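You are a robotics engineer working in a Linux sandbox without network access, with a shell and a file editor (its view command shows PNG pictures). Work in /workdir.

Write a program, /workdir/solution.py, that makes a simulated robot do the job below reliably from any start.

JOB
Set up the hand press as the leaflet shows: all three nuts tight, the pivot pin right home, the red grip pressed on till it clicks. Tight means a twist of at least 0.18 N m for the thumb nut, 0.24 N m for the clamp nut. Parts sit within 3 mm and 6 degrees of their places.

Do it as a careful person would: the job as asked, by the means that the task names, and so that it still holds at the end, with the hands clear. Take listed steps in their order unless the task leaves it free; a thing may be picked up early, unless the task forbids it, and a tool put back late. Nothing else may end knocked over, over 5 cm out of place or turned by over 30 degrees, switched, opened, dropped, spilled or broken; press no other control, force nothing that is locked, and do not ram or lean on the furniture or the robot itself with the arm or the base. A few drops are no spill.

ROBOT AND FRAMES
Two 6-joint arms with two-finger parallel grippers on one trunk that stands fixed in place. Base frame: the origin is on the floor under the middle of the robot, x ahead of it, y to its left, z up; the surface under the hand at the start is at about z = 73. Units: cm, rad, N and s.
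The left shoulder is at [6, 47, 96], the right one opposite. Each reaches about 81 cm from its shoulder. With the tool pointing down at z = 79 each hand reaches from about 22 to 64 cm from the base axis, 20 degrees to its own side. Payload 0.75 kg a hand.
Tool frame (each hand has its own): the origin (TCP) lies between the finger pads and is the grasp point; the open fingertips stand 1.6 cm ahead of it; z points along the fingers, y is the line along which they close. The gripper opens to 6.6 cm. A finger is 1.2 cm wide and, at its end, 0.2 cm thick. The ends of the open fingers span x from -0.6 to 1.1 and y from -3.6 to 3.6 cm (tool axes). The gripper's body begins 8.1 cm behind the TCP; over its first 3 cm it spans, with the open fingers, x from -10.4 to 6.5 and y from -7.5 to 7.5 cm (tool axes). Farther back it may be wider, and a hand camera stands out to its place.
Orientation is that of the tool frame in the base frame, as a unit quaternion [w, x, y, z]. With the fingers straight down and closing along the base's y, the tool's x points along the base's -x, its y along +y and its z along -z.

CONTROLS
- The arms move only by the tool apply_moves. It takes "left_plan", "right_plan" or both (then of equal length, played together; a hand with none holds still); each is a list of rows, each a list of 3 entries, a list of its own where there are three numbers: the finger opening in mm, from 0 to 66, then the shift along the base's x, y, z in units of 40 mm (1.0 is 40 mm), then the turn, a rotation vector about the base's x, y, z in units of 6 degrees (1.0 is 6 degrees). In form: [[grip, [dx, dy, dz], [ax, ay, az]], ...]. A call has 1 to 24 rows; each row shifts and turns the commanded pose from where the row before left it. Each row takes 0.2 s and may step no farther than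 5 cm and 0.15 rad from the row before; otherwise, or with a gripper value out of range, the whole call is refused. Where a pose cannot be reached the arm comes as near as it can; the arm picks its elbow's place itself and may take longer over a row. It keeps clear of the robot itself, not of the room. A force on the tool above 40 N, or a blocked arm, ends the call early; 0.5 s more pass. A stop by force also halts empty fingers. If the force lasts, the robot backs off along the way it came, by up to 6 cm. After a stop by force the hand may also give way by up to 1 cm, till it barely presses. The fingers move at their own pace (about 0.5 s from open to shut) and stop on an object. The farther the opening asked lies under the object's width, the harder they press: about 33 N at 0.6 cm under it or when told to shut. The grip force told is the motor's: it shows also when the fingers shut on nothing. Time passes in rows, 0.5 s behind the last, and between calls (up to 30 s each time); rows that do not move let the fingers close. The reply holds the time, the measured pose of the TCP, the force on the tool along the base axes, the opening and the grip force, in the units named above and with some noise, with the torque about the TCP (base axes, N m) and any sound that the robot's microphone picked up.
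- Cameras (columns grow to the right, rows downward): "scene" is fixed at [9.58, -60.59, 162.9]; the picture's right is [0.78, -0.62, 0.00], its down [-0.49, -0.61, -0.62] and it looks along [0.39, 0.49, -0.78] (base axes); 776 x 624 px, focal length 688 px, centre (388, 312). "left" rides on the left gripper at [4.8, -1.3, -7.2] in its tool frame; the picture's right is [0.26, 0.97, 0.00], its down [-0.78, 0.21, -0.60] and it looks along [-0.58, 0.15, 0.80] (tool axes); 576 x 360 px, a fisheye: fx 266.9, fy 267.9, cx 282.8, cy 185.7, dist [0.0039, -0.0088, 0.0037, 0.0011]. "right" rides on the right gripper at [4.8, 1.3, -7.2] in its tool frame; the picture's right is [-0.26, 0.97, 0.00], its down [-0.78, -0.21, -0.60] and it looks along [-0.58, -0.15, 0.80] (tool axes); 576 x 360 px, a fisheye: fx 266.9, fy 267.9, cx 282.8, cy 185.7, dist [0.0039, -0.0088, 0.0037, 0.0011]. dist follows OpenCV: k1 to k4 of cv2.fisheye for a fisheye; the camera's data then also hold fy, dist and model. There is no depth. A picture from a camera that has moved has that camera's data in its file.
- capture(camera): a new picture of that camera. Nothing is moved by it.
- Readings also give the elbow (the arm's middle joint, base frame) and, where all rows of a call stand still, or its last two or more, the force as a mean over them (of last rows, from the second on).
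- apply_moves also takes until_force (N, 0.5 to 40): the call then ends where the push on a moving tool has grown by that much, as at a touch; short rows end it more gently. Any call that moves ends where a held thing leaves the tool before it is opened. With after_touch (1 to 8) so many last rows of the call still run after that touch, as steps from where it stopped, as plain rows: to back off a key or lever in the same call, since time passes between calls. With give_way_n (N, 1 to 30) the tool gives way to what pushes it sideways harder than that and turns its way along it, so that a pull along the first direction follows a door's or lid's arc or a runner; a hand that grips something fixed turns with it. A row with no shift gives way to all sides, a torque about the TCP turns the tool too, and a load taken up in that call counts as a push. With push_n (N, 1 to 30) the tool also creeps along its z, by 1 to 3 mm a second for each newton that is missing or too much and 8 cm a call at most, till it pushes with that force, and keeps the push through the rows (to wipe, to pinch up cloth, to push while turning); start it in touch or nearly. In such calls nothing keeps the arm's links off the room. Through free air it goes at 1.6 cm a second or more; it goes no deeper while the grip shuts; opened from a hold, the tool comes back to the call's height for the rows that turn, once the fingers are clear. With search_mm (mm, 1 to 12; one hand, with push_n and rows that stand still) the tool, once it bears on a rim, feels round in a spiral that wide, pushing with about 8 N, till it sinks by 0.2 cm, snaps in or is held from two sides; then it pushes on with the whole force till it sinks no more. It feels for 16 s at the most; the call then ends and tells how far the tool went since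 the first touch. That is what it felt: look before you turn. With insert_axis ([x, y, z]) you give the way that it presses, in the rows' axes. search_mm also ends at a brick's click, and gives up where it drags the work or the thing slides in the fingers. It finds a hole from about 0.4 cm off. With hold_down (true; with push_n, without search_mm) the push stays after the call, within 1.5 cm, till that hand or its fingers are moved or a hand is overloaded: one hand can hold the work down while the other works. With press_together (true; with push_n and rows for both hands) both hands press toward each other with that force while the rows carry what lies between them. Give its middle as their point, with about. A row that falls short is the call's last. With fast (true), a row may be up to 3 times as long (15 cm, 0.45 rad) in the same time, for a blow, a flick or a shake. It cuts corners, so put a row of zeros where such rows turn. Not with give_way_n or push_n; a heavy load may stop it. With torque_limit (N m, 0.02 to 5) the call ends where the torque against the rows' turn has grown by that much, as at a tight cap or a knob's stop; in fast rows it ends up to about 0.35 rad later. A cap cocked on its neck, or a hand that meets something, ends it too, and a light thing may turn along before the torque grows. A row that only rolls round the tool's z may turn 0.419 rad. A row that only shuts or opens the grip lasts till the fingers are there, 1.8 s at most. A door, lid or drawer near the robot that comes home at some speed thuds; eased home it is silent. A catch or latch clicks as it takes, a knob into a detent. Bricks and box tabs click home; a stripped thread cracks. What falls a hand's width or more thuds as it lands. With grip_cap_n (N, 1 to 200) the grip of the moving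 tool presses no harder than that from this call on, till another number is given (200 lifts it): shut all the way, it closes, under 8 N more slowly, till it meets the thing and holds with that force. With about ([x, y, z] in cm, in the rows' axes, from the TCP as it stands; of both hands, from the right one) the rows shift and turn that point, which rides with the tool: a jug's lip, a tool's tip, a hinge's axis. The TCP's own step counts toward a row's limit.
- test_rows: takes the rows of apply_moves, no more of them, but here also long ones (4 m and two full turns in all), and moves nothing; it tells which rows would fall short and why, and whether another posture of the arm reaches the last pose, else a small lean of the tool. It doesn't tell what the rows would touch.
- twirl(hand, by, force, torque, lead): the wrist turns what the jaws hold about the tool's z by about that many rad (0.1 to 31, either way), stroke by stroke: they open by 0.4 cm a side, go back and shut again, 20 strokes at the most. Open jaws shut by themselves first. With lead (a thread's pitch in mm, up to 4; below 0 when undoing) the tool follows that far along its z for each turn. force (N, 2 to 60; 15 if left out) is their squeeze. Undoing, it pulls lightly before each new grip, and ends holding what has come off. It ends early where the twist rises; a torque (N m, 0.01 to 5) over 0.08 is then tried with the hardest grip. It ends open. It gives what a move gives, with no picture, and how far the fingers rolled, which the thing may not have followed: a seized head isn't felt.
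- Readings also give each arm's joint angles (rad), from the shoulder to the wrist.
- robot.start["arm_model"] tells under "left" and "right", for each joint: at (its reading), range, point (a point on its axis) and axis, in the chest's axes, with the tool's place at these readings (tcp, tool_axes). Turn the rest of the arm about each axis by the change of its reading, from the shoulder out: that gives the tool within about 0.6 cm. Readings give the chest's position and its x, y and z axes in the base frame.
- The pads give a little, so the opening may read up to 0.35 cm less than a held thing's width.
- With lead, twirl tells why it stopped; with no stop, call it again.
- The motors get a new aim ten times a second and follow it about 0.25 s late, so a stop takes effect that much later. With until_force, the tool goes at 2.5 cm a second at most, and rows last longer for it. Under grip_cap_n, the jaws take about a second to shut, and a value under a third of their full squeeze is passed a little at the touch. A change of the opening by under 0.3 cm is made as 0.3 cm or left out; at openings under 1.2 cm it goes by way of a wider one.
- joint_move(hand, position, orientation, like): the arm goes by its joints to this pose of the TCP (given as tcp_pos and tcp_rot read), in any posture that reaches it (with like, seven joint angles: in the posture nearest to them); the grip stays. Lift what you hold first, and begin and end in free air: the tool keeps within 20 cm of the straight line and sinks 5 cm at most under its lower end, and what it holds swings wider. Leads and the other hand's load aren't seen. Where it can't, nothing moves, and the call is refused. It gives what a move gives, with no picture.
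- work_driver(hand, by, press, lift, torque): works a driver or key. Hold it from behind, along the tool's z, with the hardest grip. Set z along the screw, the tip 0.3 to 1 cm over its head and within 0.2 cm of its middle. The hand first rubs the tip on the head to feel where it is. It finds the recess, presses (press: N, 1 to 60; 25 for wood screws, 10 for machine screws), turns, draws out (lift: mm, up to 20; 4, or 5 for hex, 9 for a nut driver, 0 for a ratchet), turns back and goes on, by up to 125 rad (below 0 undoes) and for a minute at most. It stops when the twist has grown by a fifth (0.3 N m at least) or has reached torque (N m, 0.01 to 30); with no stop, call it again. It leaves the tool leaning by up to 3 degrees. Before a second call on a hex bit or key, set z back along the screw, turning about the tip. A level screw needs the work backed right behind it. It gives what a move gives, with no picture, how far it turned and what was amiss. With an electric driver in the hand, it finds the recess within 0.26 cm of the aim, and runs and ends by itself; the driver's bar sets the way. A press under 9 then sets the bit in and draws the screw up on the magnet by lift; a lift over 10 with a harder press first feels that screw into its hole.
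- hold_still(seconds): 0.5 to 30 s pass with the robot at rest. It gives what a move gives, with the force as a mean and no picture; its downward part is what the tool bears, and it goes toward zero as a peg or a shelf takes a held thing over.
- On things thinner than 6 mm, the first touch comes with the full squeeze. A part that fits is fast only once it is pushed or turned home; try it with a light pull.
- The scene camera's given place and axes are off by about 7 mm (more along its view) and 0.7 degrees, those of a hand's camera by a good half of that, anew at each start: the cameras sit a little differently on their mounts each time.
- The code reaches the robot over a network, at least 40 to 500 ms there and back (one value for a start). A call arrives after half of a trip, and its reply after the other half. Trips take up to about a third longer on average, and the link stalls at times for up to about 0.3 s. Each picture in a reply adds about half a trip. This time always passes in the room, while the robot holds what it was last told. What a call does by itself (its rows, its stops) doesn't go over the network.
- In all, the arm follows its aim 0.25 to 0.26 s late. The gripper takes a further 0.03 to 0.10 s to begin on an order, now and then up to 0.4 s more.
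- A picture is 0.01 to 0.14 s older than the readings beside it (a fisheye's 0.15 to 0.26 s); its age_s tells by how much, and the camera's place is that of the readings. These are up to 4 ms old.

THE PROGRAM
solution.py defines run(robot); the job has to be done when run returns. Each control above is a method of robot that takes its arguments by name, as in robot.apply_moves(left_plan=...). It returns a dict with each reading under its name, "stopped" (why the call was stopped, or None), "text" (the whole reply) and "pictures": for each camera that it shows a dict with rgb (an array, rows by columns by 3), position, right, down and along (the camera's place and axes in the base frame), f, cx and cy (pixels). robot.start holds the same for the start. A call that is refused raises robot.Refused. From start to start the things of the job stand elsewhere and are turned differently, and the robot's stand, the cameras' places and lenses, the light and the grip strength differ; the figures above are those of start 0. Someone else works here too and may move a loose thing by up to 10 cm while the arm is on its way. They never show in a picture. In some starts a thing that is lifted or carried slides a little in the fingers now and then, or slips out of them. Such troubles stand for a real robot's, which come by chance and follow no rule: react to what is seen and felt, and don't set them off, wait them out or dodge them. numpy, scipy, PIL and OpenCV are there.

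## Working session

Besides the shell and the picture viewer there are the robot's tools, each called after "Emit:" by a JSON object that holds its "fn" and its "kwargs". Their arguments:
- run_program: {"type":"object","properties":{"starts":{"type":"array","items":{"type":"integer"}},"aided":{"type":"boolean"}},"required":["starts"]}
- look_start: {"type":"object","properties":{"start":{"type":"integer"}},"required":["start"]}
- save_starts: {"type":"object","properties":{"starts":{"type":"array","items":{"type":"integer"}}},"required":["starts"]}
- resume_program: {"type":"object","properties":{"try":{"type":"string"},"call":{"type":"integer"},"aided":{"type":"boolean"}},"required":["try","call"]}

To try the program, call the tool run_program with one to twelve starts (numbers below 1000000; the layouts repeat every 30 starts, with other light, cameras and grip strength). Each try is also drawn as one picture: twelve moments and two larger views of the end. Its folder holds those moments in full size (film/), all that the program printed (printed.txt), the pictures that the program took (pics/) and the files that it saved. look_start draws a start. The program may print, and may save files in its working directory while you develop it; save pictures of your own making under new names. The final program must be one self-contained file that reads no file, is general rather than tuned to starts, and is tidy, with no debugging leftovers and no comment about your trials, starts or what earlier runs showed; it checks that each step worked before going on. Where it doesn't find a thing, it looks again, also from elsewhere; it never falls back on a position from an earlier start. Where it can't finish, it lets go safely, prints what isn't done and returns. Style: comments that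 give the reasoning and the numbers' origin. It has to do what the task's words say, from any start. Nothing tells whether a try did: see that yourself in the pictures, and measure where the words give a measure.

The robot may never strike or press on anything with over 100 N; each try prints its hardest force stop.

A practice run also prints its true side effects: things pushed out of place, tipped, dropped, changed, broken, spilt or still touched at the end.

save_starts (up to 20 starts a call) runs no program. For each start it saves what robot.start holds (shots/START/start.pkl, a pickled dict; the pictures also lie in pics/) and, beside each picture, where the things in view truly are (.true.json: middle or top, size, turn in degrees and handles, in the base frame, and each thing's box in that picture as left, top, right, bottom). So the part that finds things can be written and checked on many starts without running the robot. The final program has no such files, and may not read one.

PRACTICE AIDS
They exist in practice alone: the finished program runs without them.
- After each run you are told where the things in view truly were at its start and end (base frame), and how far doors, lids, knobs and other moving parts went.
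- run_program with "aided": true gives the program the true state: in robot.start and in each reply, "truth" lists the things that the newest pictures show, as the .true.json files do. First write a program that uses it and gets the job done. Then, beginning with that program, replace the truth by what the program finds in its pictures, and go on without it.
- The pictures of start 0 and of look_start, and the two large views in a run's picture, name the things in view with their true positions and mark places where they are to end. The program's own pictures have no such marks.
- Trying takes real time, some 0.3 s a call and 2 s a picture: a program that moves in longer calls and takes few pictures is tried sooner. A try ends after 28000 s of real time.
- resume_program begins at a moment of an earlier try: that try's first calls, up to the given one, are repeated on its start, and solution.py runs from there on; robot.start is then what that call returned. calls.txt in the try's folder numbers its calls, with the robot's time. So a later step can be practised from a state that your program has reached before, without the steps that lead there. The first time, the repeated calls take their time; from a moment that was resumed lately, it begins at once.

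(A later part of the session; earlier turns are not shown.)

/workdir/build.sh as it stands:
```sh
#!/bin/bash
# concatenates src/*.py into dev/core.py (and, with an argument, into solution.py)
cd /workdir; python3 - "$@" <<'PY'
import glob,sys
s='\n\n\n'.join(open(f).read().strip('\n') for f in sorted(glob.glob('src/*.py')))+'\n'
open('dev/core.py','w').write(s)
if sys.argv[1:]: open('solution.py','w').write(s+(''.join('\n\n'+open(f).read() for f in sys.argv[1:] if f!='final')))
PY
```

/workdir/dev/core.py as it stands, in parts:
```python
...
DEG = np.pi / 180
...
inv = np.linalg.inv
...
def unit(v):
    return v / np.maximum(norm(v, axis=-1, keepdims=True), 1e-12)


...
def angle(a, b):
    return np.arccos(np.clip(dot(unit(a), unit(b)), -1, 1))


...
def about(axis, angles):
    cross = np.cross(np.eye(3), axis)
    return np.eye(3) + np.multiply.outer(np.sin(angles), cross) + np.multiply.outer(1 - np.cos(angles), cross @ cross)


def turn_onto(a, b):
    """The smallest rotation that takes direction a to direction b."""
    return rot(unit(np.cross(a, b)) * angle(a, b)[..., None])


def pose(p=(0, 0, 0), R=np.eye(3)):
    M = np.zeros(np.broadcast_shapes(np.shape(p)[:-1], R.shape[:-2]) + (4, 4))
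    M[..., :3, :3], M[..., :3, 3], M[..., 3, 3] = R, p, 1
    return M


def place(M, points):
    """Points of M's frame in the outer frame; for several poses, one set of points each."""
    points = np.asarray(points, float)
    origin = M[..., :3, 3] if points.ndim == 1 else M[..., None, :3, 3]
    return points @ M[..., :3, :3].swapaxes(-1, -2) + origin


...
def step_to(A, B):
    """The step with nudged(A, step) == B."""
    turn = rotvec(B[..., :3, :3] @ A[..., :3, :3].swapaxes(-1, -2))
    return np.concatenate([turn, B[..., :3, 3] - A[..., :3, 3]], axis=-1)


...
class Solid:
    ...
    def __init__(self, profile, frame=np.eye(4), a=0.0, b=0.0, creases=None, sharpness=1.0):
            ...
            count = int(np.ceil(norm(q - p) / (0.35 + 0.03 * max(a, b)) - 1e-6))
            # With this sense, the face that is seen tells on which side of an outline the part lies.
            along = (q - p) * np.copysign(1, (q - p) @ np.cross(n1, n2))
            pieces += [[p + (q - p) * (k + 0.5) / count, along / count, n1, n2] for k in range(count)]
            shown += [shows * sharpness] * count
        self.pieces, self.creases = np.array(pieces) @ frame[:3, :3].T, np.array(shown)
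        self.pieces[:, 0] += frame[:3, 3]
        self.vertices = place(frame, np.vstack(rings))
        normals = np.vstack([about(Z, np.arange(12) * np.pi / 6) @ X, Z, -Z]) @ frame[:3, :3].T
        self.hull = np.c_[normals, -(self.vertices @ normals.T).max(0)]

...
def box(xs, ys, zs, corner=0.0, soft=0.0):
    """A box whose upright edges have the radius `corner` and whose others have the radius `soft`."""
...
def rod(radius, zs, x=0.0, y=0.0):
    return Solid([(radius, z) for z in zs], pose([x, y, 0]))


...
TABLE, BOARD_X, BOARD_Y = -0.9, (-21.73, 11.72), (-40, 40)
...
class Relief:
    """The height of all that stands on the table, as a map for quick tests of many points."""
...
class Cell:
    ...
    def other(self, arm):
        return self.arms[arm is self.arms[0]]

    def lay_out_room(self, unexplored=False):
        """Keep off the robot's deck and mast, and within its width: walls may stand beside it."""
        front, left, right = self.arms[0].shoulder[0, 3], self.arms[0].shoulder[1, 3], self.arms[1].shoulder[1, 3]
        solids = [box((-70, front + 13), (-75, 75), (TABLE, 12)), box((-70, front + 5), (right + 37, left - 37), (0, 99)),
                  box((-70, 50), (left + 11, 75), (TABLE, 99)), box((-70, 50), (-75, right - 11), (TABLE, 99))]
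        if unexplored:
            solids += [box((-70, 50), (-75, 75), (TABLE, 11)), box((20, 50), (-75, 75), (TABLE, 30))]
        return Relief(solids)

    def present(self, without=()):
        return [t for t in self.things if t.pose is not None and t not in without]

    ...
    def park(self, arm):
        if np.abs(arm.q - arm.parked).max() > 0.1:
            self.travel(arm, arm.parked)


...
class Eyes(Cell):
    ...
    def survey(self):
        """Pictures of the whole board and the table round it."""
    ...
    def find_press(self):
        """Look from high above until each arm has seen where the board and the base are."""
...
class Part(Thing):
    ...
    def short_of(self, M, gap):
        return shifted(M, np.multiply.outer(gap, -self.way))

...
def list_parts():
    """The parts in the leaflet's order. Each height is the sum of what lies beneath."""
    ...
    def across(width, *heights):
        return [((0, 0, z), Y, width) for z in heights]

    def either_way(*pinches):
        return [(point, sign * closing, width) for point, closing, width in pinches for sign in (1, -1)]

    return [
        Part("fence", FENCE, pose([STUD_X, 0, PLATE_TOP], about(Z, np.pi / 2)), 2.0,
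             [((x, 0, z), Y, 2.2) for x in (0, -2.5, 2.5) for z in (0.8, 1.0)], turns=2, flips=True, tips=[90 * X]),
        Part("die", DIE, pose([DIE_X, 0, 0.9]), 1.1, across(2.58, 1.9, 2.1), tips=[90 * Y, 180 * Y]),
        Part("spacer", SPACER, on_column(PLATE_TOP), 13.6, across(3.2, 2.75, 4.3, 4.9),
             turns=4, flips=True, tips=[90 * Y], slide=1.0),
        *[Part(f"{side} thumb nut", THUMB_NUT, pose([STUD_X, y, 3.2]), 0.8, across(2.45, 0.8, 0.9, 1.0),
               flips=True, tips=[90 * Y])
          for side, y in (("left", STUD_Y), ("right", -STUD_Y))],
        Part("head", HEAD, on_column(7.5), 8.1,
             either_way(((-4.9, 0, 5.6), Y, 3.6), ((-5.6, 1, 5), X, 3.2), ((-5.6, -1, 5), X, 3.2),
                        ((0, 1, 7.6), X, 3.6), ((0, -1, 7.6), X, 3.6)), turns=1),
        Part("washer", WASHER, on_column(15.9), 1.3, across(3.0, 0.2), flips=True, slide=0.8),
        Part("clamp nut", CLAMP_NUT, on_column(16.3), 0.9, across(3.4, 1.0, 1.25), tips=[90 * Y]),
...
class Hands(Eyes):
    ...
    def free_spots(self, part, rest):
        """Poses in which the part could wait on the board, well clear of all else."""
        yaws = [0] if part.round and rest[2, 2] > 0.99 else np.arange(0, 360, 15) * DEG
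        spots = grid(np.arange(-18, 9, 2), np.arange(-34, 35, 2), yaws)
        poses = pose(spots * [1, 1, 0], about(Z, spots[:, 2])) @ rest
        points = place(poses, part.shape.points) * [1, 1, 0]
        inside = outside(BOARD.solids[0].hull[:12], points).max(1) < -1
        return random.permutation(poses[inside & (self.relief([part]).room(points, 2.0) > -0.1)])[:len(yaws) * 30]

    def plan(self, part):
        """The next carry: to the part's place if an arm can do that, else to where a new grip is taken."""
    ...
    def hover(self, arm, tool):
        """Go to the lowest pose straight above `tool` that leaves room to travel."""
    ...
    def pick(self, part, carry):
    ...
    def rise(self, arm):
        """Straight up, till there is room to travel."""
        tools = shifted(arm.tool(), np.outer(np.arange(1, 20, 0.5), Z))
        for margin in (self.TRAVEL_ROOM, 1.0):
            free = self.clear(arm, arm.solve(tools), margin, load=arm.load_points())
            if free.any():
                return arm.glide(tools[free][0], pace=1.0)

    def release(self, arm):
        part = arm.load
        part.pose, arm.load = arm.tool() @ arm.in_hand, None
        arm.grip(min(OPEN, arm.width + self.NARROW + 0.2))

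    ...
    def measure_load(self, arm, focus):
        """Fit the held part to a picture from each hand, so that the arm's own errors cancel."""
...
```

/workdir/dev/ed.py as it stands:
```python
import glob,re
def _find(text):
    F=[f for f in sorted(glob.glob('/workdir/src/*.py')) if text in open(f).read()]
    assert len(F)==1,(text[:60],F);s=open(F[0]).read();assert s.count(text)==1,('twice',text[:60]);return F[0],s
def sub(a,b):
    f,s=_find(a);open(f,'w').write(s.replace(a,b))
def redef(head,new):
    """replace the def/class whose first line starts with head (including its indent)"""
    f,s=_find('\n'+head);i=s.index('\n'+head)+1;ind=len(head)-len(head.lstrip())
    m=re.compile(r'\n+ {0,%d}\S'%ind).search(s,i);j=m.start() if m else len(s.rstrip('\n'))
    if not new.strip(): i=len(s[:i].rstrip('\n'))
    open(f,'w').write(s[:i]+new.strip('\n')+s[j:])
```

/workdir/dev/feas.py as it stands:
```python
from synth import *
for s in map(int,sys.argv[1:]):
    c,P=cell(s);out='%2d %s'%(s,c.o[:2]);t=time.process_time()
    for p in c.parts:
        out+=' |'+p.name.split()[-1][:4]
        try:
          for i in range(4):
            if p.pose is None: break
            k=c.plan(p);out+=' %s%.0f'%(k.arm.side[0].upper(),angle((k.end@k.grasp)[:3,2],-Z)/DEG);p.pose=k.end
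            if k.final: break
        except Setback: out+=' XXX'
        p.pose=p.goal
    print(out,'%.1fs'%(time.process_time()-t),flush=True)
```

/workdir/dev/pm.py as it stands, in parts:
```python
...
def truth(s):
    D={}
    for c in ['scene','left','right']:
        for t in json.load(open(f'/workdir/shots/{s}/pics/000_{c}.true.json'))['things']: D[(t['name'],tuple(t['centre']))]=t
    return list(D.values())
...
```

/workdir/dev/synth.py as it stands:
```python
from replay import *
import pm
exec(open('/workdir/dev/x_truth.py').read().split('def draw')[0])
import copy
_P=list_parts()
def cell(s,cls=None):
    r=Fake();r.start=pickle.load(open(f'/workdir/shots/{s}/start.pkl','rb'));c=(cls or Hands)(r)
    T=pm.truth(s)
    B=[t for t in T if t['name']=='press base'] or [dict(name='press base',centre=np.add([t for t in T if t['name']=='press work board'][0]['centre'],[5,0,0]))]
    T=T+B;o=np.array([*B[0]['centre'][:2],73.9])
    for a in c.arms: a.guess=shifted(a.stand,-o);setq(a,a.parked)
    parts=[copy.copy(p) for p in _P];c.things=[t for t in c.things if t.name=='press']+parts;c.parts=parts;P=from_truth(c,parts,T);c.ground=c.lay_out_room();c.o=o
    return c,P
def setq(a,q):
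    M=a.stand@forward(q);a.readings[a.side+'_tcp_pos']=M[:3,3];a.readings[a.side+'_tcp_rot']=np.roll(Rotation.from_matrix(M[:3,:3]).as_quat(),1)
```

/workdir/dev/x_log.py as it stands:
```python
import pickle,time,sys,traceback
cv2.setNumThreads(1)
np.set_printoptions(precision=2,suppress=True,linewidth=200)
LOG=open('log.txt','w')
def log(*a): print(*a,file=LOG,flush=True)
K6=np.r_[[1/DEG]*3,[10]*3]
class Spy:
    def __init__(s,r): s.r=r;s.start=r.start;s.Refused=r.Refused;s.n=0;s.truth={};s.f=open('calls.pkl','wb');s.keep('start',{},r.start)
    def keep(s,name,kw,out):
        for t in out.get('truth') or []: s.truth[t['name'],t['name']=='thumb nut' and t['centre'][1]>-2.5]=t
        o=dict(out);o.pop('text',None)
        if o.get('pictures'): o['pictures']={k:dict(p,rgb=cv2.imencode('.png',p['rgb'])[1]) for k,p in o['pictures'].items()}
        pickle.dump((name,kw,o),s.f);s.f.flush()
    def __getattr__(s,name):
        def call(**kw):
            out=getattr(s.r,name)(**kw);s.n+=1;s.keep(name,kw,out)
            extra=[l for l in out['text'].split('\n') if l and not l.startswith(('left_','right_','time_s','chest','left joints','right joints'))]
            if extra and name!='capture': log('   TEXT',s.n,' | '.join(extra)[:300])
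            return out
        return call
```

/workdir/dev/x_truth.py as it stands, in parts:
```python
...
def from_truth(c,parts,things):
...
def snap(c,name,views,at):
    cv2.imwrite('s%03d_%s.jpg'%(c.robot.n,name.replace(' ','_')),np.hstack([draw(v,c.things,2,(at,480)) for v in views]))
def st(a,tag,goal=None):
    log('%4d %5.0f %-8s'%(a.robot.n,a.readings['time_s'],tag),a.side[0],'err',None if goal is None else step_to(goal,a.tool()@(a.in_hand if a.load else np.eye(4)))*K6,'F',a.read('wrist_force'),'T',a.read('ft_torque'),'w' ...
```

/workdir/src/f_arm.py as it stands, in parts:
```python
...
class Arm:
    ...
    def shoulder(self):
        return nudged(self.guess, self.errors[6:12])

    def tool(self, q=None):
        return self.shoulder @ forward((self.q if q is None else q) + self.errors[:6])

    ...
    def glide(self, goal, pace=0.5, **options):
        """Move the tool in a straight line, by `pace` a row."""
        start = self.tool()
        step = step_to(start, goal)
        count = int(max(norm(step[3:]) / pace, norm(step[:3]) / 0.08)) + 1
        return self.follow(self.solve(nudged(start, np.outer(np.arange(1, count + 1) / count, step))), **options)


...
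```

View /workdir/tmp/a.jpg

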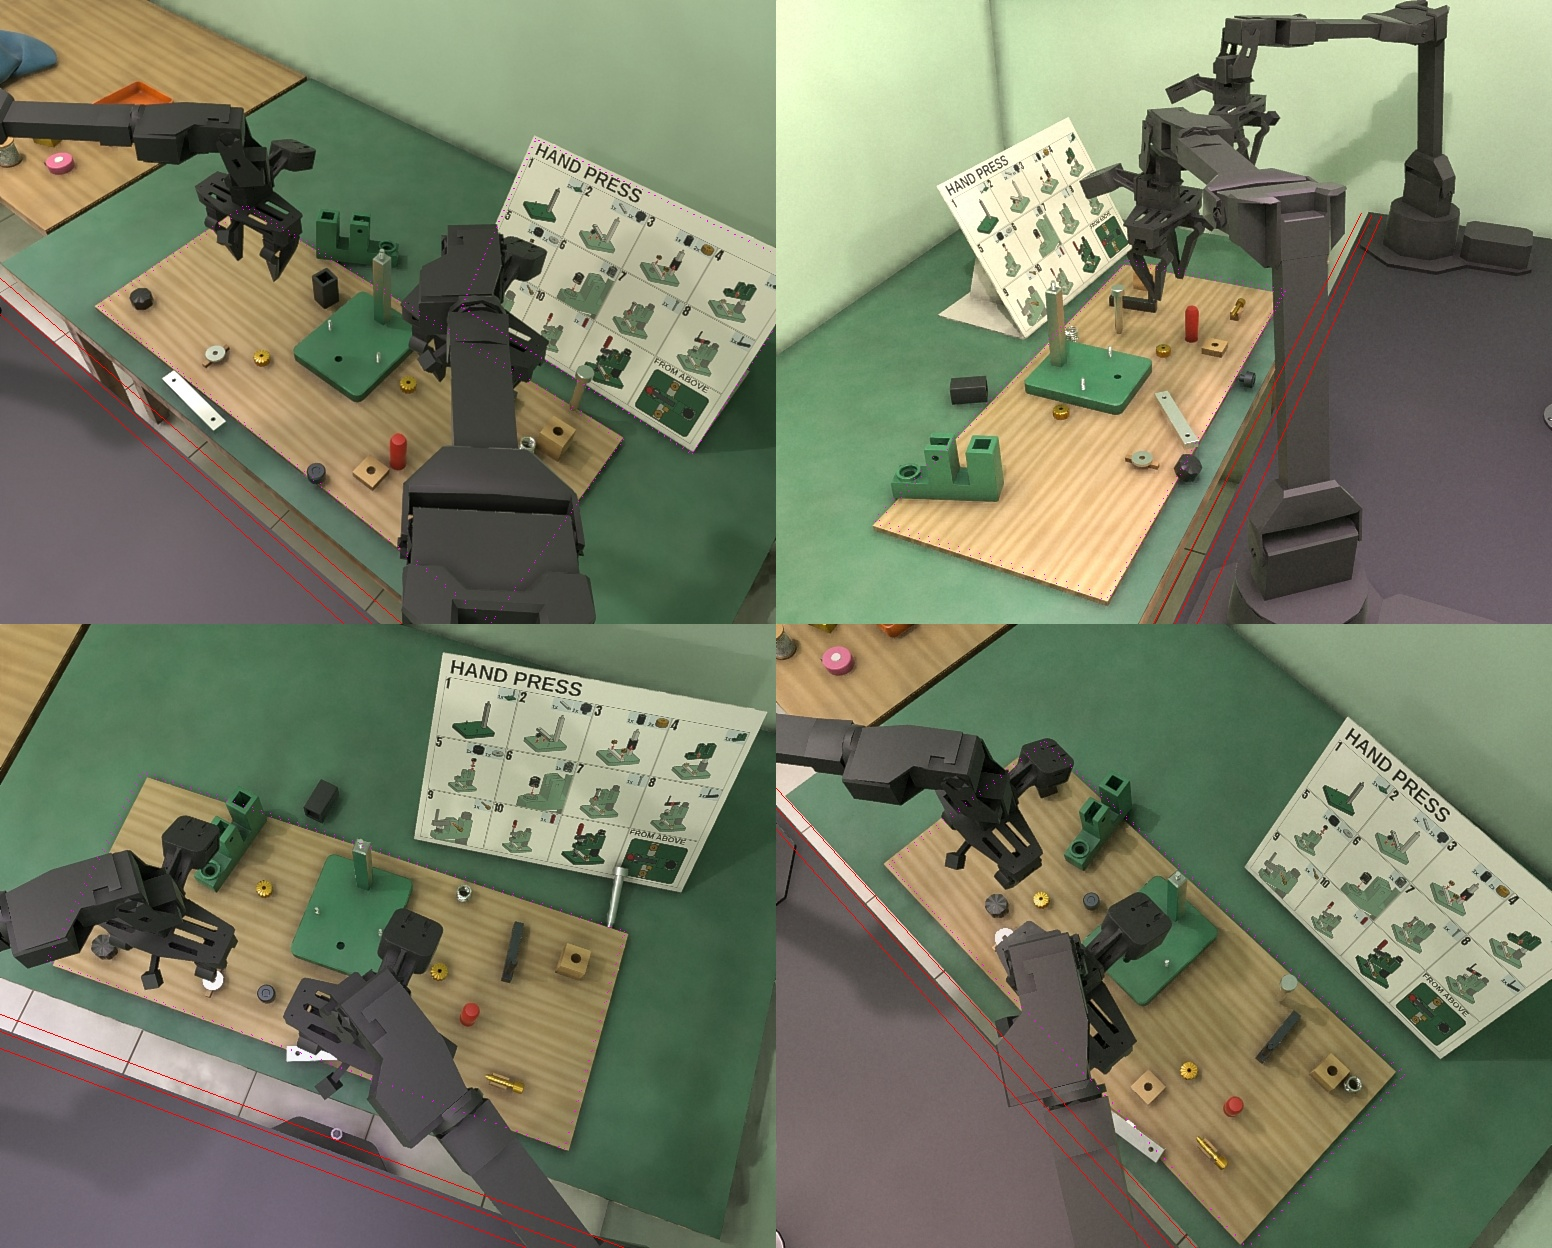

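```bash
cd /workdir && ./py - <<'E'
from ed import *
redef('    def lay_out_room(','''
    def lay_out_room(self, unexplored=False):
        """Keep off the robot's deck, mast and shoulders, and within its width: walls may stand beside it."""
        (x, left), (_, right) = [arm.shoulder[:2, 3] for arm in self.arms]
        solids = [box((-70, x + 12), (-75, 75), (TABLE, 9.7)), box((-70, x + 5), (right + 37, left - 37), (0, 99)),
                  box((-70, 50), (left + 11, 75), (TABLE, 99)), box((-70, 50), (-75, right - 11), (TABLE, 99)),
                  rod(7, (0, 35), x, left), rod(7, (0, 35), x, right)]
        if unexplored:
            solids += [box((-70, 50), (-75, 75), (TABLE, 11)), box((20, 50), (-75, 75), (TABLE, 30))]
        return Relief(solids)
''')
sub('across(3.2, 2.75, 4.3, 4.9),\n','\n             across(3.2, 2.75, 4.3, 4.9) + [((0, 0, 4.5), unit(X + Y), 4.28)],\n')
sub('13.6, \n','13.6,\n')
sub("normals = np.vstack([about(Z, np.arange(12) * np.pi / 6) @ X, Z, -Z])","normals = np.vstack([about(Z, np.linspace(0, 2 * np.pi, 8 if a else 12, False)) @ X, Z, -Z])")
sub("BOARD.solids[0].hull[:12]","BOARD.solids[0].hull[:-2]")
sub("for x in (0, -2.5, 2.5) for z in (0.8, 1.0)]","for x in (0, -2.5, 2.5, -4, 4) for z in (0.8, 1.0)]")
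E
./build.sh; ./py feas.py $(seq 0 14) > /tmp/f1 & ./py feas.py $(seq 15 29) > /tmp/f2; wait; cat /tmp/f1 /tmp/f2
```

```text
 0 [50.5 -7.5] |fenc R18 |die R6 |spac R42 |nut L30 |nut R6 |head L0 R24 |wash R24 |nut L48 |spri R6 |ram R6 |leve R6 |pin R24 |grip R6 6.1s
 1 [50.5  2.5] |fenc XXX |die L12 |spac L36 |nut L6 |nut R18 |head L54 |wash L30 |nut L30 |spri R18 |ram R24 |leve R48 |pin R30 |grip R24 11.6s
 2 [45.5 -7.5] |fenc R42 |die R6 |spac L42 |nut L18 |nut R6 |head L66 |wash R18 |nut L42 |spri R0 |ram R6 |leve R0 |pin R18 |grip R0 2.7s
 3 [55.5 -2.5] |fenc R48 |die R24 |spac L36 R42 |nut L30 |nut R18 |head L60 |wash L54 |nut L54 |spri R24 |ram R24 |leve R30 |pin R30 |grip R24 9.9s
 4 [50.5  2.5] |fenc L36 |die R30 |spac L42 |nut L6 |nut R18 |head L36 |wash L30 |nut L30 |spri R18 |ram R24 |leve R0 L18 |pin R30 |grip R24 3.5s
 5 [50.5  2.5] |fenc L18 |die R30 |spac L36 |nut L6 |nut R18 |head L6 L36 |wash L30 |nut XXX |spri XXX |ram R24 |leve R48 |pin R30 |grip R24 38.5s
 6 [55.5 -2.5] |fenc R24 |die R24 |spac L54 |nut L30 |nut R24 |head L54 |wash L54 |nut L54 |spri R30 |ram R24 |leve R24 |pin R30 |grip R24 1.9s
 7 [45.5 -2.5] |fenc XXX |die L18 |spac L36 |nut L6 |nut R6 |head L42 |wash L30 |nut L30 |spri R0 |ram R6 |leve R6 |pin R24 |grip R6 10.9s
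 8 [50.5 -7.5] |fenc R36 |die R18 |spac XXX |nut L30 |nut R6 |head L0 R24 |wash R24 |nut L54 |spri L42 |ram R6 |leve R6 |pin R24 |grip R6 65.7s
 9 [50.5  2.5] |fenc L42 |die L24 |spac XXX |nut L6 |nut R18 |head L6 L36 |wash L30 |nut L30 |spri R36 |ram R24 |leve R18 L18 |pin R30 |grip R24 74.0s
10 [50.5  2.5] |fenc L24 |die L30 |spac L36 |nut L6 |nut R18 |head L48 |wash L30 |nut L30 |spri |ram R24 |leve R0 L18 |pin R30 |grip R24 3.6s
11 [50.5  2.5] |fenc L42 |die R30 |spac L42 |nut L6 |nut R18 |head L36 |wash L30 |nut L30 |spri R54 |ram R24 |leve R0 L18 |pin R30 |grip R24 3.6s
12 [55.5  2.5] |fenc L36 |die L24 |spac R24 L42 |nut L18 |nut R30 |head L48 |wash L42 |nut L42 |spri R36 |ram R36 |leve R54 |pin R42 |grip R36 7.8s
13 [50.5  2.5] |fenc L18 |die L12 |spac L36 L36 |nut L6 |nut R18 |head L60 |wash L30 |nut L30 |spri R30 |ram R24 |leve R30 |pin R30 |grip R24 12.2s
14 [50.5  2.5] |fenc L54 |die L12 |spac L42 |nut L6 |nut R18 |head L48 |wash L30 |nut L30 |spri R18 |ram R24 |leve R0 L18 |pin R30 |grip R24 3.3s
15 [45.5  2.5] |fenc R42 |die R18 |spac L30 |nut L6 |nut R6 |head L24 |wash L24 |nut L24 |spri XXX |ram R18 |leve R18 |pin R24 |grip R18 18.7s
16 [55.5 -2.5] |fenc R18 |die R24 |spac L54 |nut L30 |nut R18 |head L60 |wash L54 |nut L54 |spri R18 |ram R24 |leve R30 |pin R30 |grip R24 2.3s
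17 [50.5  2.5] |fenc L42 |die L12 |spac L36 |nut L6 |nut R18 |head L36 |wash L30 |nut L30 |spri R18 |ram R24 |leve R36 |pin R30 |grip R24 2.8s
18 [50.5  2.5] |fenc L18 |die L18 |spac L12 L42 |nut L6 |nut R18 |head L54 |wash L30 |nut L30 |spri R36 |ram R24 |leve R48 |pin R30 |grip R24 11.7s
19 [50.5  2.5] |fenc L18 |die R30 |spac L36 |nut L6 |nut R18 |head L36 |wash L30 |nut L30 |spri L36 |ram R30 |leve R0 L18 |pin R30 |grip R24 3.1s
20 [50.5 -2.5] |fenc R30 |die R12 |spac R36 |nut L18 |nut R6 |head L48 |wash L42 |nut L42 |spri R18 |ram R18 |leve R18 |pin R24 |grip R12 2.3s
21 [50.5 -2.5] |fenc R30 |die R12 |spac R42 |nut L18 |nut R6 |head L6 R36 |wash L42 |nut L36 |spri R6 |ram R18 |leve R18 |pin R24 |grip R12 9.5s
22 [55.5 -2.5] |fenc R30 |die R24 |spac L30 R42 |nut L30 |nut R18 |head L60 |wash L54 |nut L54 |spri |ram R24 |leve R24 |pin R30 |grip R24 12.8s
23 [45.5 -2.5] |fenc R42 |die R6 |spac L36 |nut L6 |nut R6 |head L48 |wash L30 |nut L30 |spri R18 |ram R6 |leve R6 |pin R24 |grip R6 2.7s
24 [50.5  2.5] |fenc L18 |die R30 |spac L42 |nut L6 |nut R18 |head L48 |wash L30 |nut L30 |spri R18 |ram R24 |leve R36 |pin R30 |grip R24 2.4s
25 [50.5  2.5] |fenc R30 |die R30 |spac L18 L36 |nut L6 |nut R18 |head L48 |wash L30 |nut L30 |spri |ram R24 |leve R0 L18 |pin R30 |grip R24 10.1s
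26 [55.5  2.5] |fenc L42 |die L24 |spac L24 L42 |nut L18 |nut R36 |head L54 |wash L42 |nut L42 |spri L18 |ram R36 |leve R54 |pin R42 |grip R36 4.3s
27 [50.5 -7.5] |fenc R30 |die R6 |spac L54 |nut R18 |nut R6 |head L0 R24 |wash R24 |nut R36 |spri R6 |ram R6 |leve R6 |pin R24 |grip R6 6.9s
28 [50.5  2.5] |fenc L36 |die R30 |spac L36 |nut L6 |nut R18 |head L48 |wash L30 |nut L30 |spri R24 |ram R24 |leve R0 L18 |pin R30 |grip R24 3.1s
29 [50.5 -7.5] |fenc R24 |die R12 |spac R48 |nut R18 |nut R6 |head L54 |wash R24 |nut L54 |spri R6 |ram R6 |leve R6 |pin R24 |grip R6 2.7s
```

```bash
cd /workdir && cat > dev/x_ins.py <<'E'
def run(robot):
    c=Hands(Spy(robot));c.find_press();V=c.survey()
    parts=list_parts();c.things+=parts;P=from_truth(c,parts,list(c.robot.truth.values()));c.ground=c.lay_out_room()
    for name in ('fence','die','spacer'):
      try:
        p=P[name];t=time.process_time();top=p.standoff
        carry=c.plan(p)
        a=carry.arm;log(name,a.side,carry.final,carry.width,'tilt',angle((carry.end@carry.grasp)[:3,2],-Z)/DEG,'cpu',time.process_time()-t)
        if not carry.final: continue
        c.park(c.other(a));c.pick(p,carry);st(a,'picked');log('moved by look',step_to(carry.start,p.pose)*K6,'inhand',step_to(inv(carry.grasp),a.in_hand)*K6)
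        at=lambda gap:p.short_of(carry.end,gap)@inv(a.in_hand)
        c.hover(a,at(top));a.glide(at(top));before=a.in_hand
        focus=place(p.short_of(carry.end,p.entry+.5),p.shape.points)
        views,e=c.measure_load(a,focus);snap(c,name,views,focus.mean(0))
        log('measured',[v.support for v in views],e.support,step_to(before,a.in_hand)*K6)
        if p.round: carry.end=pose(carry.end[:3,3],turn_onto(p.pose[:3,2],carry.end[:3,2])@p.pose[:3,:3])
        E=p.short_of(carry.end,p.entry);ok=0
        for k in range(8):
            for g in (0.9,0.5,0.15): a.glide(at(p.entry+g),pace=.2);st(a,'g%.2f'%g,E)
            a.glide(at(p.entry-.4),pace=.2,touching=True);st(a,'probe',E)
            ok+=(a.tool()@a.in_hand)[2,3]<E[2,3]-.15
            if k>=3 and (a.tool()@a.in_hand)[2,3]<E[2,3]-.15: break
        else: log('FAILED');return
        for g in list(np.arange(p.entry-1.5,p.slide,-2))+[p.slide-.3]:
            a.glide(at(g),pace=.3,touching=True);st(a,'in%.1f'%g,p.short_of(carry.end,max(g,0)))
        c.release(a);c.rise(a);p.pose=p.goal
      except Setback as e: log('SETBACK',e);return
    for a in c.arms: c.park(a)
    log('cpu',time.process_time())
E
./build.sh dev/x_log.py dev/x_truth.py dev/x_ins.py
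```

```text
(no output)
```

Emit:
{"fn": "run_program", "kwargs": {"starts": [0,4], "aided": true}}

```text
start 0: the program ran to its end; ended at 149 s after 76 calls; force stops 0; side effects: press die is still touched; press die does not stay where it was left; picture: runs/016_start0/film.png
truly, at the start (base frame, cm): lower die middle [46.7, -17.2, 75.1], turned 100.0 degrees; guide fence middle [31.4, -1.8, 74.5], turned 38.0 degrees; square spacer middle [54.0, 5.8, 76.6], turned -37.0 degrees; press head middle [53.7, 15.6, 78.2], turned 112.0 degrees; thick washer middle [34.5, 8.5, 74.9], turned -90.0 degrees; return spring middle [62.1, -39.2, 75.0], turned 162.0 degrees; press ram middle [61.8, -30.6, 78.5], turned -141.0 degrees; press lever middle [53.3, -31.8, 77.6], turned -85.0 degrees; pivot pin middle [34.5, -36.1, 75.5], turned -44.0 degrees; thumb nut middle [40.9, 11.2, 74.5], turned 126.0 degrees; thumb nut middle [41.6, -25.5, 74.5], turned 13.0 degrees; clamp nut middle [30.5, 27.4, 74.9], turned -167.0 degrees; lever grip middle [47.8, -27.4, 77.1], turned 4.0 degrees; press base middle [50.5, -7.5, 82.5], turned -90.0 degrees; press work board middle [45.5, -7.5, 75.4], turned -90.0 degrees; leaflet middle [77.8, -33.0, 86.3], turned -91.0 degrees
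truly, at the end (base frame, cm): lower die middle [45.5, -7.7, 77.7], turned -140.0 degrees; guide fence middle [49.2, -7.4, 76.5], turned 90.0 degrees; square spacer middle [54.0, 5.8, 76.6], turned -37.0 degrees; press head middle [53.7, 15.6, 78.2], turned 112.0 degrees; thick washer middle [34.5, 8.5, 74.9], turned -90.0 degrees; return spring middle [62.1, -39.2, 75.0], turned 162.0 degrees; press ram middle [61.8, -30.6, 78.5], turned -141.0 degrees; press lever middle [53.3, -31.8, 77.6], turned -85.0 degrees; pivot pin middle [34.5, -36.1, 75.5], turned -36.0 degrees; thumb nut middle [40.9, 11.2, 74.5], turned 126.0 degrees; thumb nut middle [41.6, -25.5, 74.5], turned 13.0 degrees; clamp nut middle [30.5, 27.4, 74.9], turned -167.0 degrees; lever grip middle [47.8, -27.4, 77.1], turned 4.0 degrees; press work board middle [45.5, -7.5, 75.4], turned -90.0 degrees; press base middle [50.5, -7.5, 82.5], turned -90.0 degrees; leaflet middle [77.8, -33.0, 86.3], turned -91.0 degrees

start 4: the program ran to its end; ended at 262 s after 144 calls; force stops 0; side effects: none; picture: runs/016_start4/film.png
truly, at the start (base frame, cm): lower die middle [29.1, -30.6, 75.1], turned -149.0 degrees; guide fence middle [31.5, -2.2, 74.5], turned 153.0 degrees; square spacer middle [54.1, 33.1, 76.6], turned 132.0 degrees; press head middle [54.4, 15.8, 78.2], turned -104.0 degrees; thick washer middle [34.5, 18.5, 74.9], turned -90.0 degrees; return spring middle [59.2, -30.1, 75.0], turned 68.0 degrees; press ram middle [50.8, -18.0, 78.5], turned 167.0 degrees; press lever middle [53.3, -21.8, 77.6], turned -85.0 degrees; pivot pin middle [34.5, -26.1, 75.5], turned -44.0 degrees; thumb nut middle [38.5, 13.5, 74.5], turned -73.0 degrees; thumb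 nut middle [40.4, -9.3, 74.5], turned 56.0 degrees; clamp nut middle [36.0, 36.5, 74.9], turned -154.0 degrees; lever grip middle [45.1, -22.3, 77.1], turned 67.0 degrees; press work board middle [45.5, 2.5, 75.4], turned -90.0 degrees; press base middle [50.5, 2.5, 82.5], turned -90.0 degrees
truly, at the end (base frame, cm): lower die middle [45.5, 2.5, 76.0], turned 15.0 degrees; guide fence middle [49.2, 2.5, 76.5], turned 90.0 degrees; square spacer middle [56.0, 2.6, 78.6], turned 90.0 degrees; press head middle [54.4, 15.8, 78.2], turned -104.0 degrees; thick washer middle [34.5, 18.5, 74.9], turned -90.0 degrees; return spring middle [59.2, -30.1, 75.0], turned 68.0 degrees; press ram middle [50.8, -18.0, 78.5], turned 167.0 degrees; press lever middle [53.3, -21.8, 77.6], turned -85.0 degrees; pivot pin middle [34.5, -26.1, 75.5], turned -36.0 degrees; thumb nut middle [38.5, 13.5, 74.5], turned -73.0 degrees; thumb nut middle [40.4, -9.3, 74.5], turned 56.0 degrees; clamp nut middle [36.0, 36.5, 74.9], turned -154.0 degrees; lever grip middle [45.1, -22.3, 77.1], turned 67.0 degrees
```

```bash
cd /workdir && cat runs/016_start0/log.txt | sed 's/  */ /g; s/\[ /[/g; s/ T \[[^]]*\]//' | head -70; grep -v ' err ' runs/016_start4/log.txt; ls runs/016*/*.jpg
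```

```text
fence right True 2.2 tilt 17.999999999999986 cpu 0.08213477299999994
 40 80 picked r err None F [0.3 1.3 -7.1] w 2.11 32.7 lag [-0.07 -2.68 -0.57 -0.41 -0.09 0.17] 
moved by look [-0.01 0.07 -0.16 0.26 0.4 -0.15] inhand [-0.32 0.02 -0.1 -1.64 0.19 -1.05]
measured [np.float64(0.8132261633999094), np.float64(0.7279019443679351)] 0.7391359623932842 [-0.3 -0.39 -0.27 -0.11 -0.16 -0.65]
 47 96 g0.90 r err [-0.16 0.03 0.07 1.77 -0.47 7.01] F [1.1 0. -5.1] w 2.11 32.9 lag [0.21 -2.61 -0.17 -0.05 -0.48 0.25] 
 48 97 g0.50 r err [0.41 -0.2 -0.03 1.33 2.05 6.97] F [12.8 8. -4. ] w 2.11 33.2 lag [0.2 -2.64 0.13 0.22 -0.41 -0.05] 
 49 98 g0.15 r err [-0.07 -0.02 -0.05 -0.64 -0.61 -1.83] F [1.4 1.6 2.9] w 2.11 33.1 lag [0.18 -0.39 -0.27 -0.07 0.11 0.03] 
 50 99 probe r err [-0.08 0.13 0.06 -0.86 -0.52 -4.25] F [-9.9 -4.7 3.2] w 2.11 32.5 lag [-0.11 -0.33 -0.32 0.21 0.03 0.07] 
 51 102 g0.90 r err [-0.33 0.58 -0.24 -1.28 -2.46 4.5 ] F [7. 6. -6.7] w 2.11 32.7 lag [0.03 -2.95 -0.41 -0.1 0.11 0.14] 
 52 103 g0.50 r err [0. 0.4 -0.18 -0.88 -0.93 4.75] F [-1.5 -2.4 2.6] w 2.11 32.9 lag [0.28 -0.36 -0.53 0. -0.13 -0.02] 
 53 104 g0.15 r err [-0.31 0.54 0.01 -1.92 -1.04 0.31] F [-10.9 -8. 2.7] w 2.11 32.9 lag [0.28 -0.45 -0.49 -0.06 -0.67 -0.19] 
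 54 105 probe r err [-0.07 -0.02 -0.05 0.24 0.1 -4.53] F [-5.2 -3.5 2.1] w 2.11 33.3 lag [0.25 -0.55 -0.16 0.1 -0.68 -0.31] 
 55 107 g0.90 r err [-0.49 0.18 0.18 -0.91 -0.48 6.88] F [3. 2.5 -7.3] w 2.11 32.8 lag [-0.09 -3.23 -0.23 0.36 -0.26 -0.07] 
 56 109 g0.50 r err [-0.08 -0.53 0. 3.27 -0.29 5.91] F [-1.5 0. 1.3] w 2.11 33.1 lag [-0. -0.58 0.19 0.42 -0.6 -0.26] 
 57 110 g0.15 r err [-0.15 0.04 0.11 -0.92 -0.14 -0.57] F [-3.2 -2.6 2.1] w 2.11 33.0 lag [0.2 -0.7 0.05 0.51 -0.45 -0.22] 
 58 111 probe r err [0.42 -0.33 -0.17 0.67 1.19 -1.6 ] F [-2.4 -0.9 2. ] w 2.11 33.0 lag [-0.02 -0.36 -0.53 0.25 0.03 -0.17] 
 59 113 g0.90 r err [0.41 -0.38 0.11 0.14 -0.16 10.09] F [2.9 2. -7.1] w 2.11 32.9 lag [0.07 -2.82 -0.94 0.02 0.48 0.48] 
 60 115 g0.50 r err [-0.17 0.04 -0. 0.4 0.14 8.12] F [-10.6 -7.7 2.1] w 2.11 33.4 lag [0.17 -0.56 -0.5 0.31 -0.17 0.13] 
 61 116 g0.15 r err [0.1 -0.03 0.01 -0.15 0.74 2.73] F [0.2 0.3 3.2] w 2.11 32.9 lag [0.02 -0.46 0.07 0.45 -0.49 -0.25] 
 62 118 probe r err [0.1 -0.05 0.2 -0.58 0.16 -5.17] F [2. 1.4 2.9] w 2.11 33.1 lag [0.01 -0.49 -0.15 0.28 -0.21 0.11] 
 63 119 in0.5 r err [0.42 -0.21 0.21 0.57 1.2 0.58] F [-6.9 -5.2 3.1] w 2.11 33.3 lag [0.06 -0.45 -0.54 0.03 -0.17 0.31] 
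 64 121 in-0.3 r err [0.26 -0.35 0.12 0.93 0.97 0.13] F [-5.7 -6.4 8. ] w 2.11 33.3 lag [0.16 -0.15 -0.53 0.24 -0.37 0.32] 
die right True 2.58 tilt 5.9999999999999645 cpu 0.1998263970000007
 74 143 picked r err None F [-0.1 -0.4 -6.3] w 2.46 33.1 lag [0.15 -3.16 -0.42 0.05 0.09 0.02] 
moved by look [-0.01 0.01 -0.02 0.21 0.11 -0.05] inhand [-0.13 -0.22 0.24 -0.62 0.07 -1.42]
SETBACK no place to look from
fence left True 2.2 tilt 36.0 cpu 0.08581110300000017
moved by look [ 0.17 -0.08  0.38  0.26  0.26 -0.31] inhand [ 0.18 -0.19 -0.02 -1.34 -0.06  0.25]
measured [np.float64(0.8558131827142351), np.float64(0.800476609023461)] 0.7819929245292747 [ 1.35 -0.12 -1.17 -0.05 -0.28  0.1 ]
die right True 2.58 tilt 29.99999999999999 cpu 0.27516048799999915
moved by look [-0.01 -0.    0.    0.76  0.45  0.16] inhand [ 0.1  -0.07 -0.15  0.25 -0.04 -0.9 ]
measured [np.float64(0.8185881164540791), np.float64(0.7237994064825869)] 0.8842187567796194 [-0.05  0.7  -0.15  0.63  0.22 -0.22]
spacer left True 3.2 tilt 42.00000000000001 cpu 0.1053090619999999
moved by look [ 0.02 -0.1  -0.16 -0.11  0.66  0.07] inhand [ 0.26 -0.12 -0.09 -1.34  0.13 -1.71]
measured [np.float64(0.827846411044929), np.float64(0.7896609045493215)] 0.7950577374273329 [-0.57  0.26 -0.09  0.27 -0.09  0.53]
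cpu 12.497061427
runs/016_start0/s046_fence.jpg
runs/016_start4/s048_fence.jpg
runs/016_start4/s082_die.jpg
runs/016_start4/s116_spacer.jpg
```

```bash
cd /workdir && cat > lg <<'E'
#!/bin/bash
sed 's/  */ /g; s/\[ /[/g; s/ \]/]/g; s/np.float64//g; s/\(\.[0-9][0-9]\)[0-9]*/\1/g' "$@"
E
cat > sh <<'E'
#!/bin/bash
# sh cols files... -> tmp/a.jpg
python3 - "$@" <<'P'
import sys,cv2,numpy as np
n=int(sys.argv[1]);I=[cv2.imread(f) for f in sys.argv[2:]];h=max(i.shape[0] for i in I);w=max(i.shape[1] for i in I)
I=[cv2.putText(cv2.copyMakeBorder(i,0,h-i.shape[0],0,w-i.shape[1],0),f.replace('runs/',''),(3,14),0,.5,(0,255,255)) for i,f in zip(I,sys.argv[2:])];I+=[I[0]*0]*(-len(I)%n)
cv2.imwrite('/workdir/tmp/a.jpg',np.vstack([np.hstack(I[i:i+n]) for i in range(0,len(I),n)]))
P
E
chmod +x lg sh; mv sh sheet; ./sheet 2 runs/016*/*.jpg; ./lg runs/016_start4/log.txt | grep -E 'g0.15|probe| in' | sed 's/ T .*//'
```

```text
moved by look [0.17 -0.08 0.38 0.26 0.26 -0.31] inhand [0.18 -0.19 -0.02 -1.34 -0.06 0.25]
 51 101 g0.15 l err [0.28 -0.42 -0.73 -0.17 0.05 2.9] F [12.3 -10. -6.]
 52 102 probe l err [0.14 -0.27 -0.05 0.1 0.34 -2.55] F [1.8 -1.4 3.]
 55 106 g0.15 l err [-0.29 -0.09 0.25 1.37 -1.02 2.61] F [-9.3 7. 2.3]
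 56 108 probe l err [-0.13 -0.06 0.28 -1.06 0.24 -4.25] F [0.2 0.8 3.4]
 59 112 g0.15 l err [0.18 0.26 0.06 -1.12 0.83 0.08] F [2.5 -1. 3.6]
 60 113 probe l err [0.1 -0.01 -0.05 -0.03 0.25 -4.79] F [-12.7 8.5 3.3]
 63 117 g0.15 l err [-0.02 0.02 -0.2 -0.58 -0.26 1.18] F [-1.9 2.1 2.1]
 64 118 probe l err [-0.17 0.28 0.03 -0.65 -0.53 -3.04] F [-0.6 0. 4.2]
 65 120 in0.5 l err [-0.27 0.12 0.2 0.73 -0.35 1.31] F [-13.1 9.6 3.9]
 66 121 in-0.3 l err [-0.53 0.09 0.25 0.69 -0.88 0.72] F [-7.4 8. 6.4]
moved by look [-0.01 -0. 0. 0.76 0.45 0.16] inhand [0.1 -0.07 -0.15 0.25 -0.04 -0.9]
 85 158 g0.15 r err [0.27 0.04 -0.3 0.03 0.05 1.28] F [1.3 1. 3.7]
 86 159 probe r err [-0.04 0.21 -0.12 -0.48 -0.06 -3.04] F [-8.5 -14.3 3.2]
 89 164 g0.15 r err [-0.32 0.03 0.17 -0.33 -1.15 1.15] F [-6.5 -9.7 2.5]
 90 165 probe r err [-0.13 0.19 -0.27 -0.48 -1.43 -2.25] F [-10. -15. 5.4]
 93 169 g0.15 r err [0.24 0.04 -0.18 -0.07 0.47 1.67] F [-7.1 -10.7 2.6]
 94 170 probe r err [0.16 -0.12 0.26 0.13 1.26 -1.] F [-2.6 -3.3 4.8]
 97 174 g0.15 r err [-0.33 0.28 0.05 -0.57 -1.25 -1.07] F [-8.9 -15.2 1.6]
 98 175 probe r err [0.17 0.1 0.05 -0.59 0.55 -1.72] F [-5.7 -10.3 6.]
 99 176 in-0.3 r err [0.52 -0.29 -0.14 1.97 1.85 9.22] F [-10.6 -17.3 12.7]
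moved by look [0.02 -0.1 -0.16 -0.11 0.66 0.07] inhand [0.26 -0.12 -0.09 -1.34 0.13 -1.71]
 119 218 g0.15 l err [0.67 0.24 -0.1 -0.4 0.45 -4.9] F [16.7 -20.8 -3.7]
 120 219 probe l err [0.26 0.11 -0.04 0.37 -0.07 -6.9] F [15.5 -18.4 -2.6]
 123 223 g0.15 l err [0.14 0.11 -0.26 0.08 -1.02 0.81] F [13.7 -16.4 -2.9]
 124 224 probe l err [-0.25 -0.46 0.25 0.36 0.13 -1.09] F [12.2 -15.1 -0.6]
 127 228 g0.15 l err [-0.29 -0.25 0.4 0.05 0.69 2.09] F [11.7 -14.4 -0.9]
 128 229 probe l err [0.47 0.64 -0.26 0. 0.69 -15.05] F [-3.1 3.6 2.1]
 131 236 g0.15 l err [0.48 0.35 0.09 -0.02 0.14 -4.61] F [12.9 -16. -4.8]
 132 236 probe l err [0.17 0.26 0.18 -0.32 0.12 -7.02] F [16. -18.8 -2.]
 133 238 in12.1 l err [0.52 0.65 -0.18 -0.06 -0.25 -10.58] F [1.4 -3.1 2.3]
 134 239 in10.1 l err [0.73 0.68 0. -0.05 0.4 -9.96] F [2.2 -2.2 3.2]
 135 240 in8.1 l err [0.61 0.58 0.06 -0.17 0.53 -8.35] F [3. -2.7 2.4]
 136 242 in6.1 l err [0.63 0.64 -0.19 -0.1 0.49 -8.29] F [2.3 -1.7 1.9]
 137 243 in4.1 l err [0.13 0.36 -0.17 -0.33 0.88 -8.3] F [2.7 -2.2 2.5]
 138 245 in2.1 l err [0.22 0.15 0.01 -0.52 0.96 -7.26] F [-7. 13.8 3.7]
 139 246 in0.7 l err [0.14 0.09 -0.21 -0.6 0.97 -4.84] F [-0.9 3.7 3.8]
```

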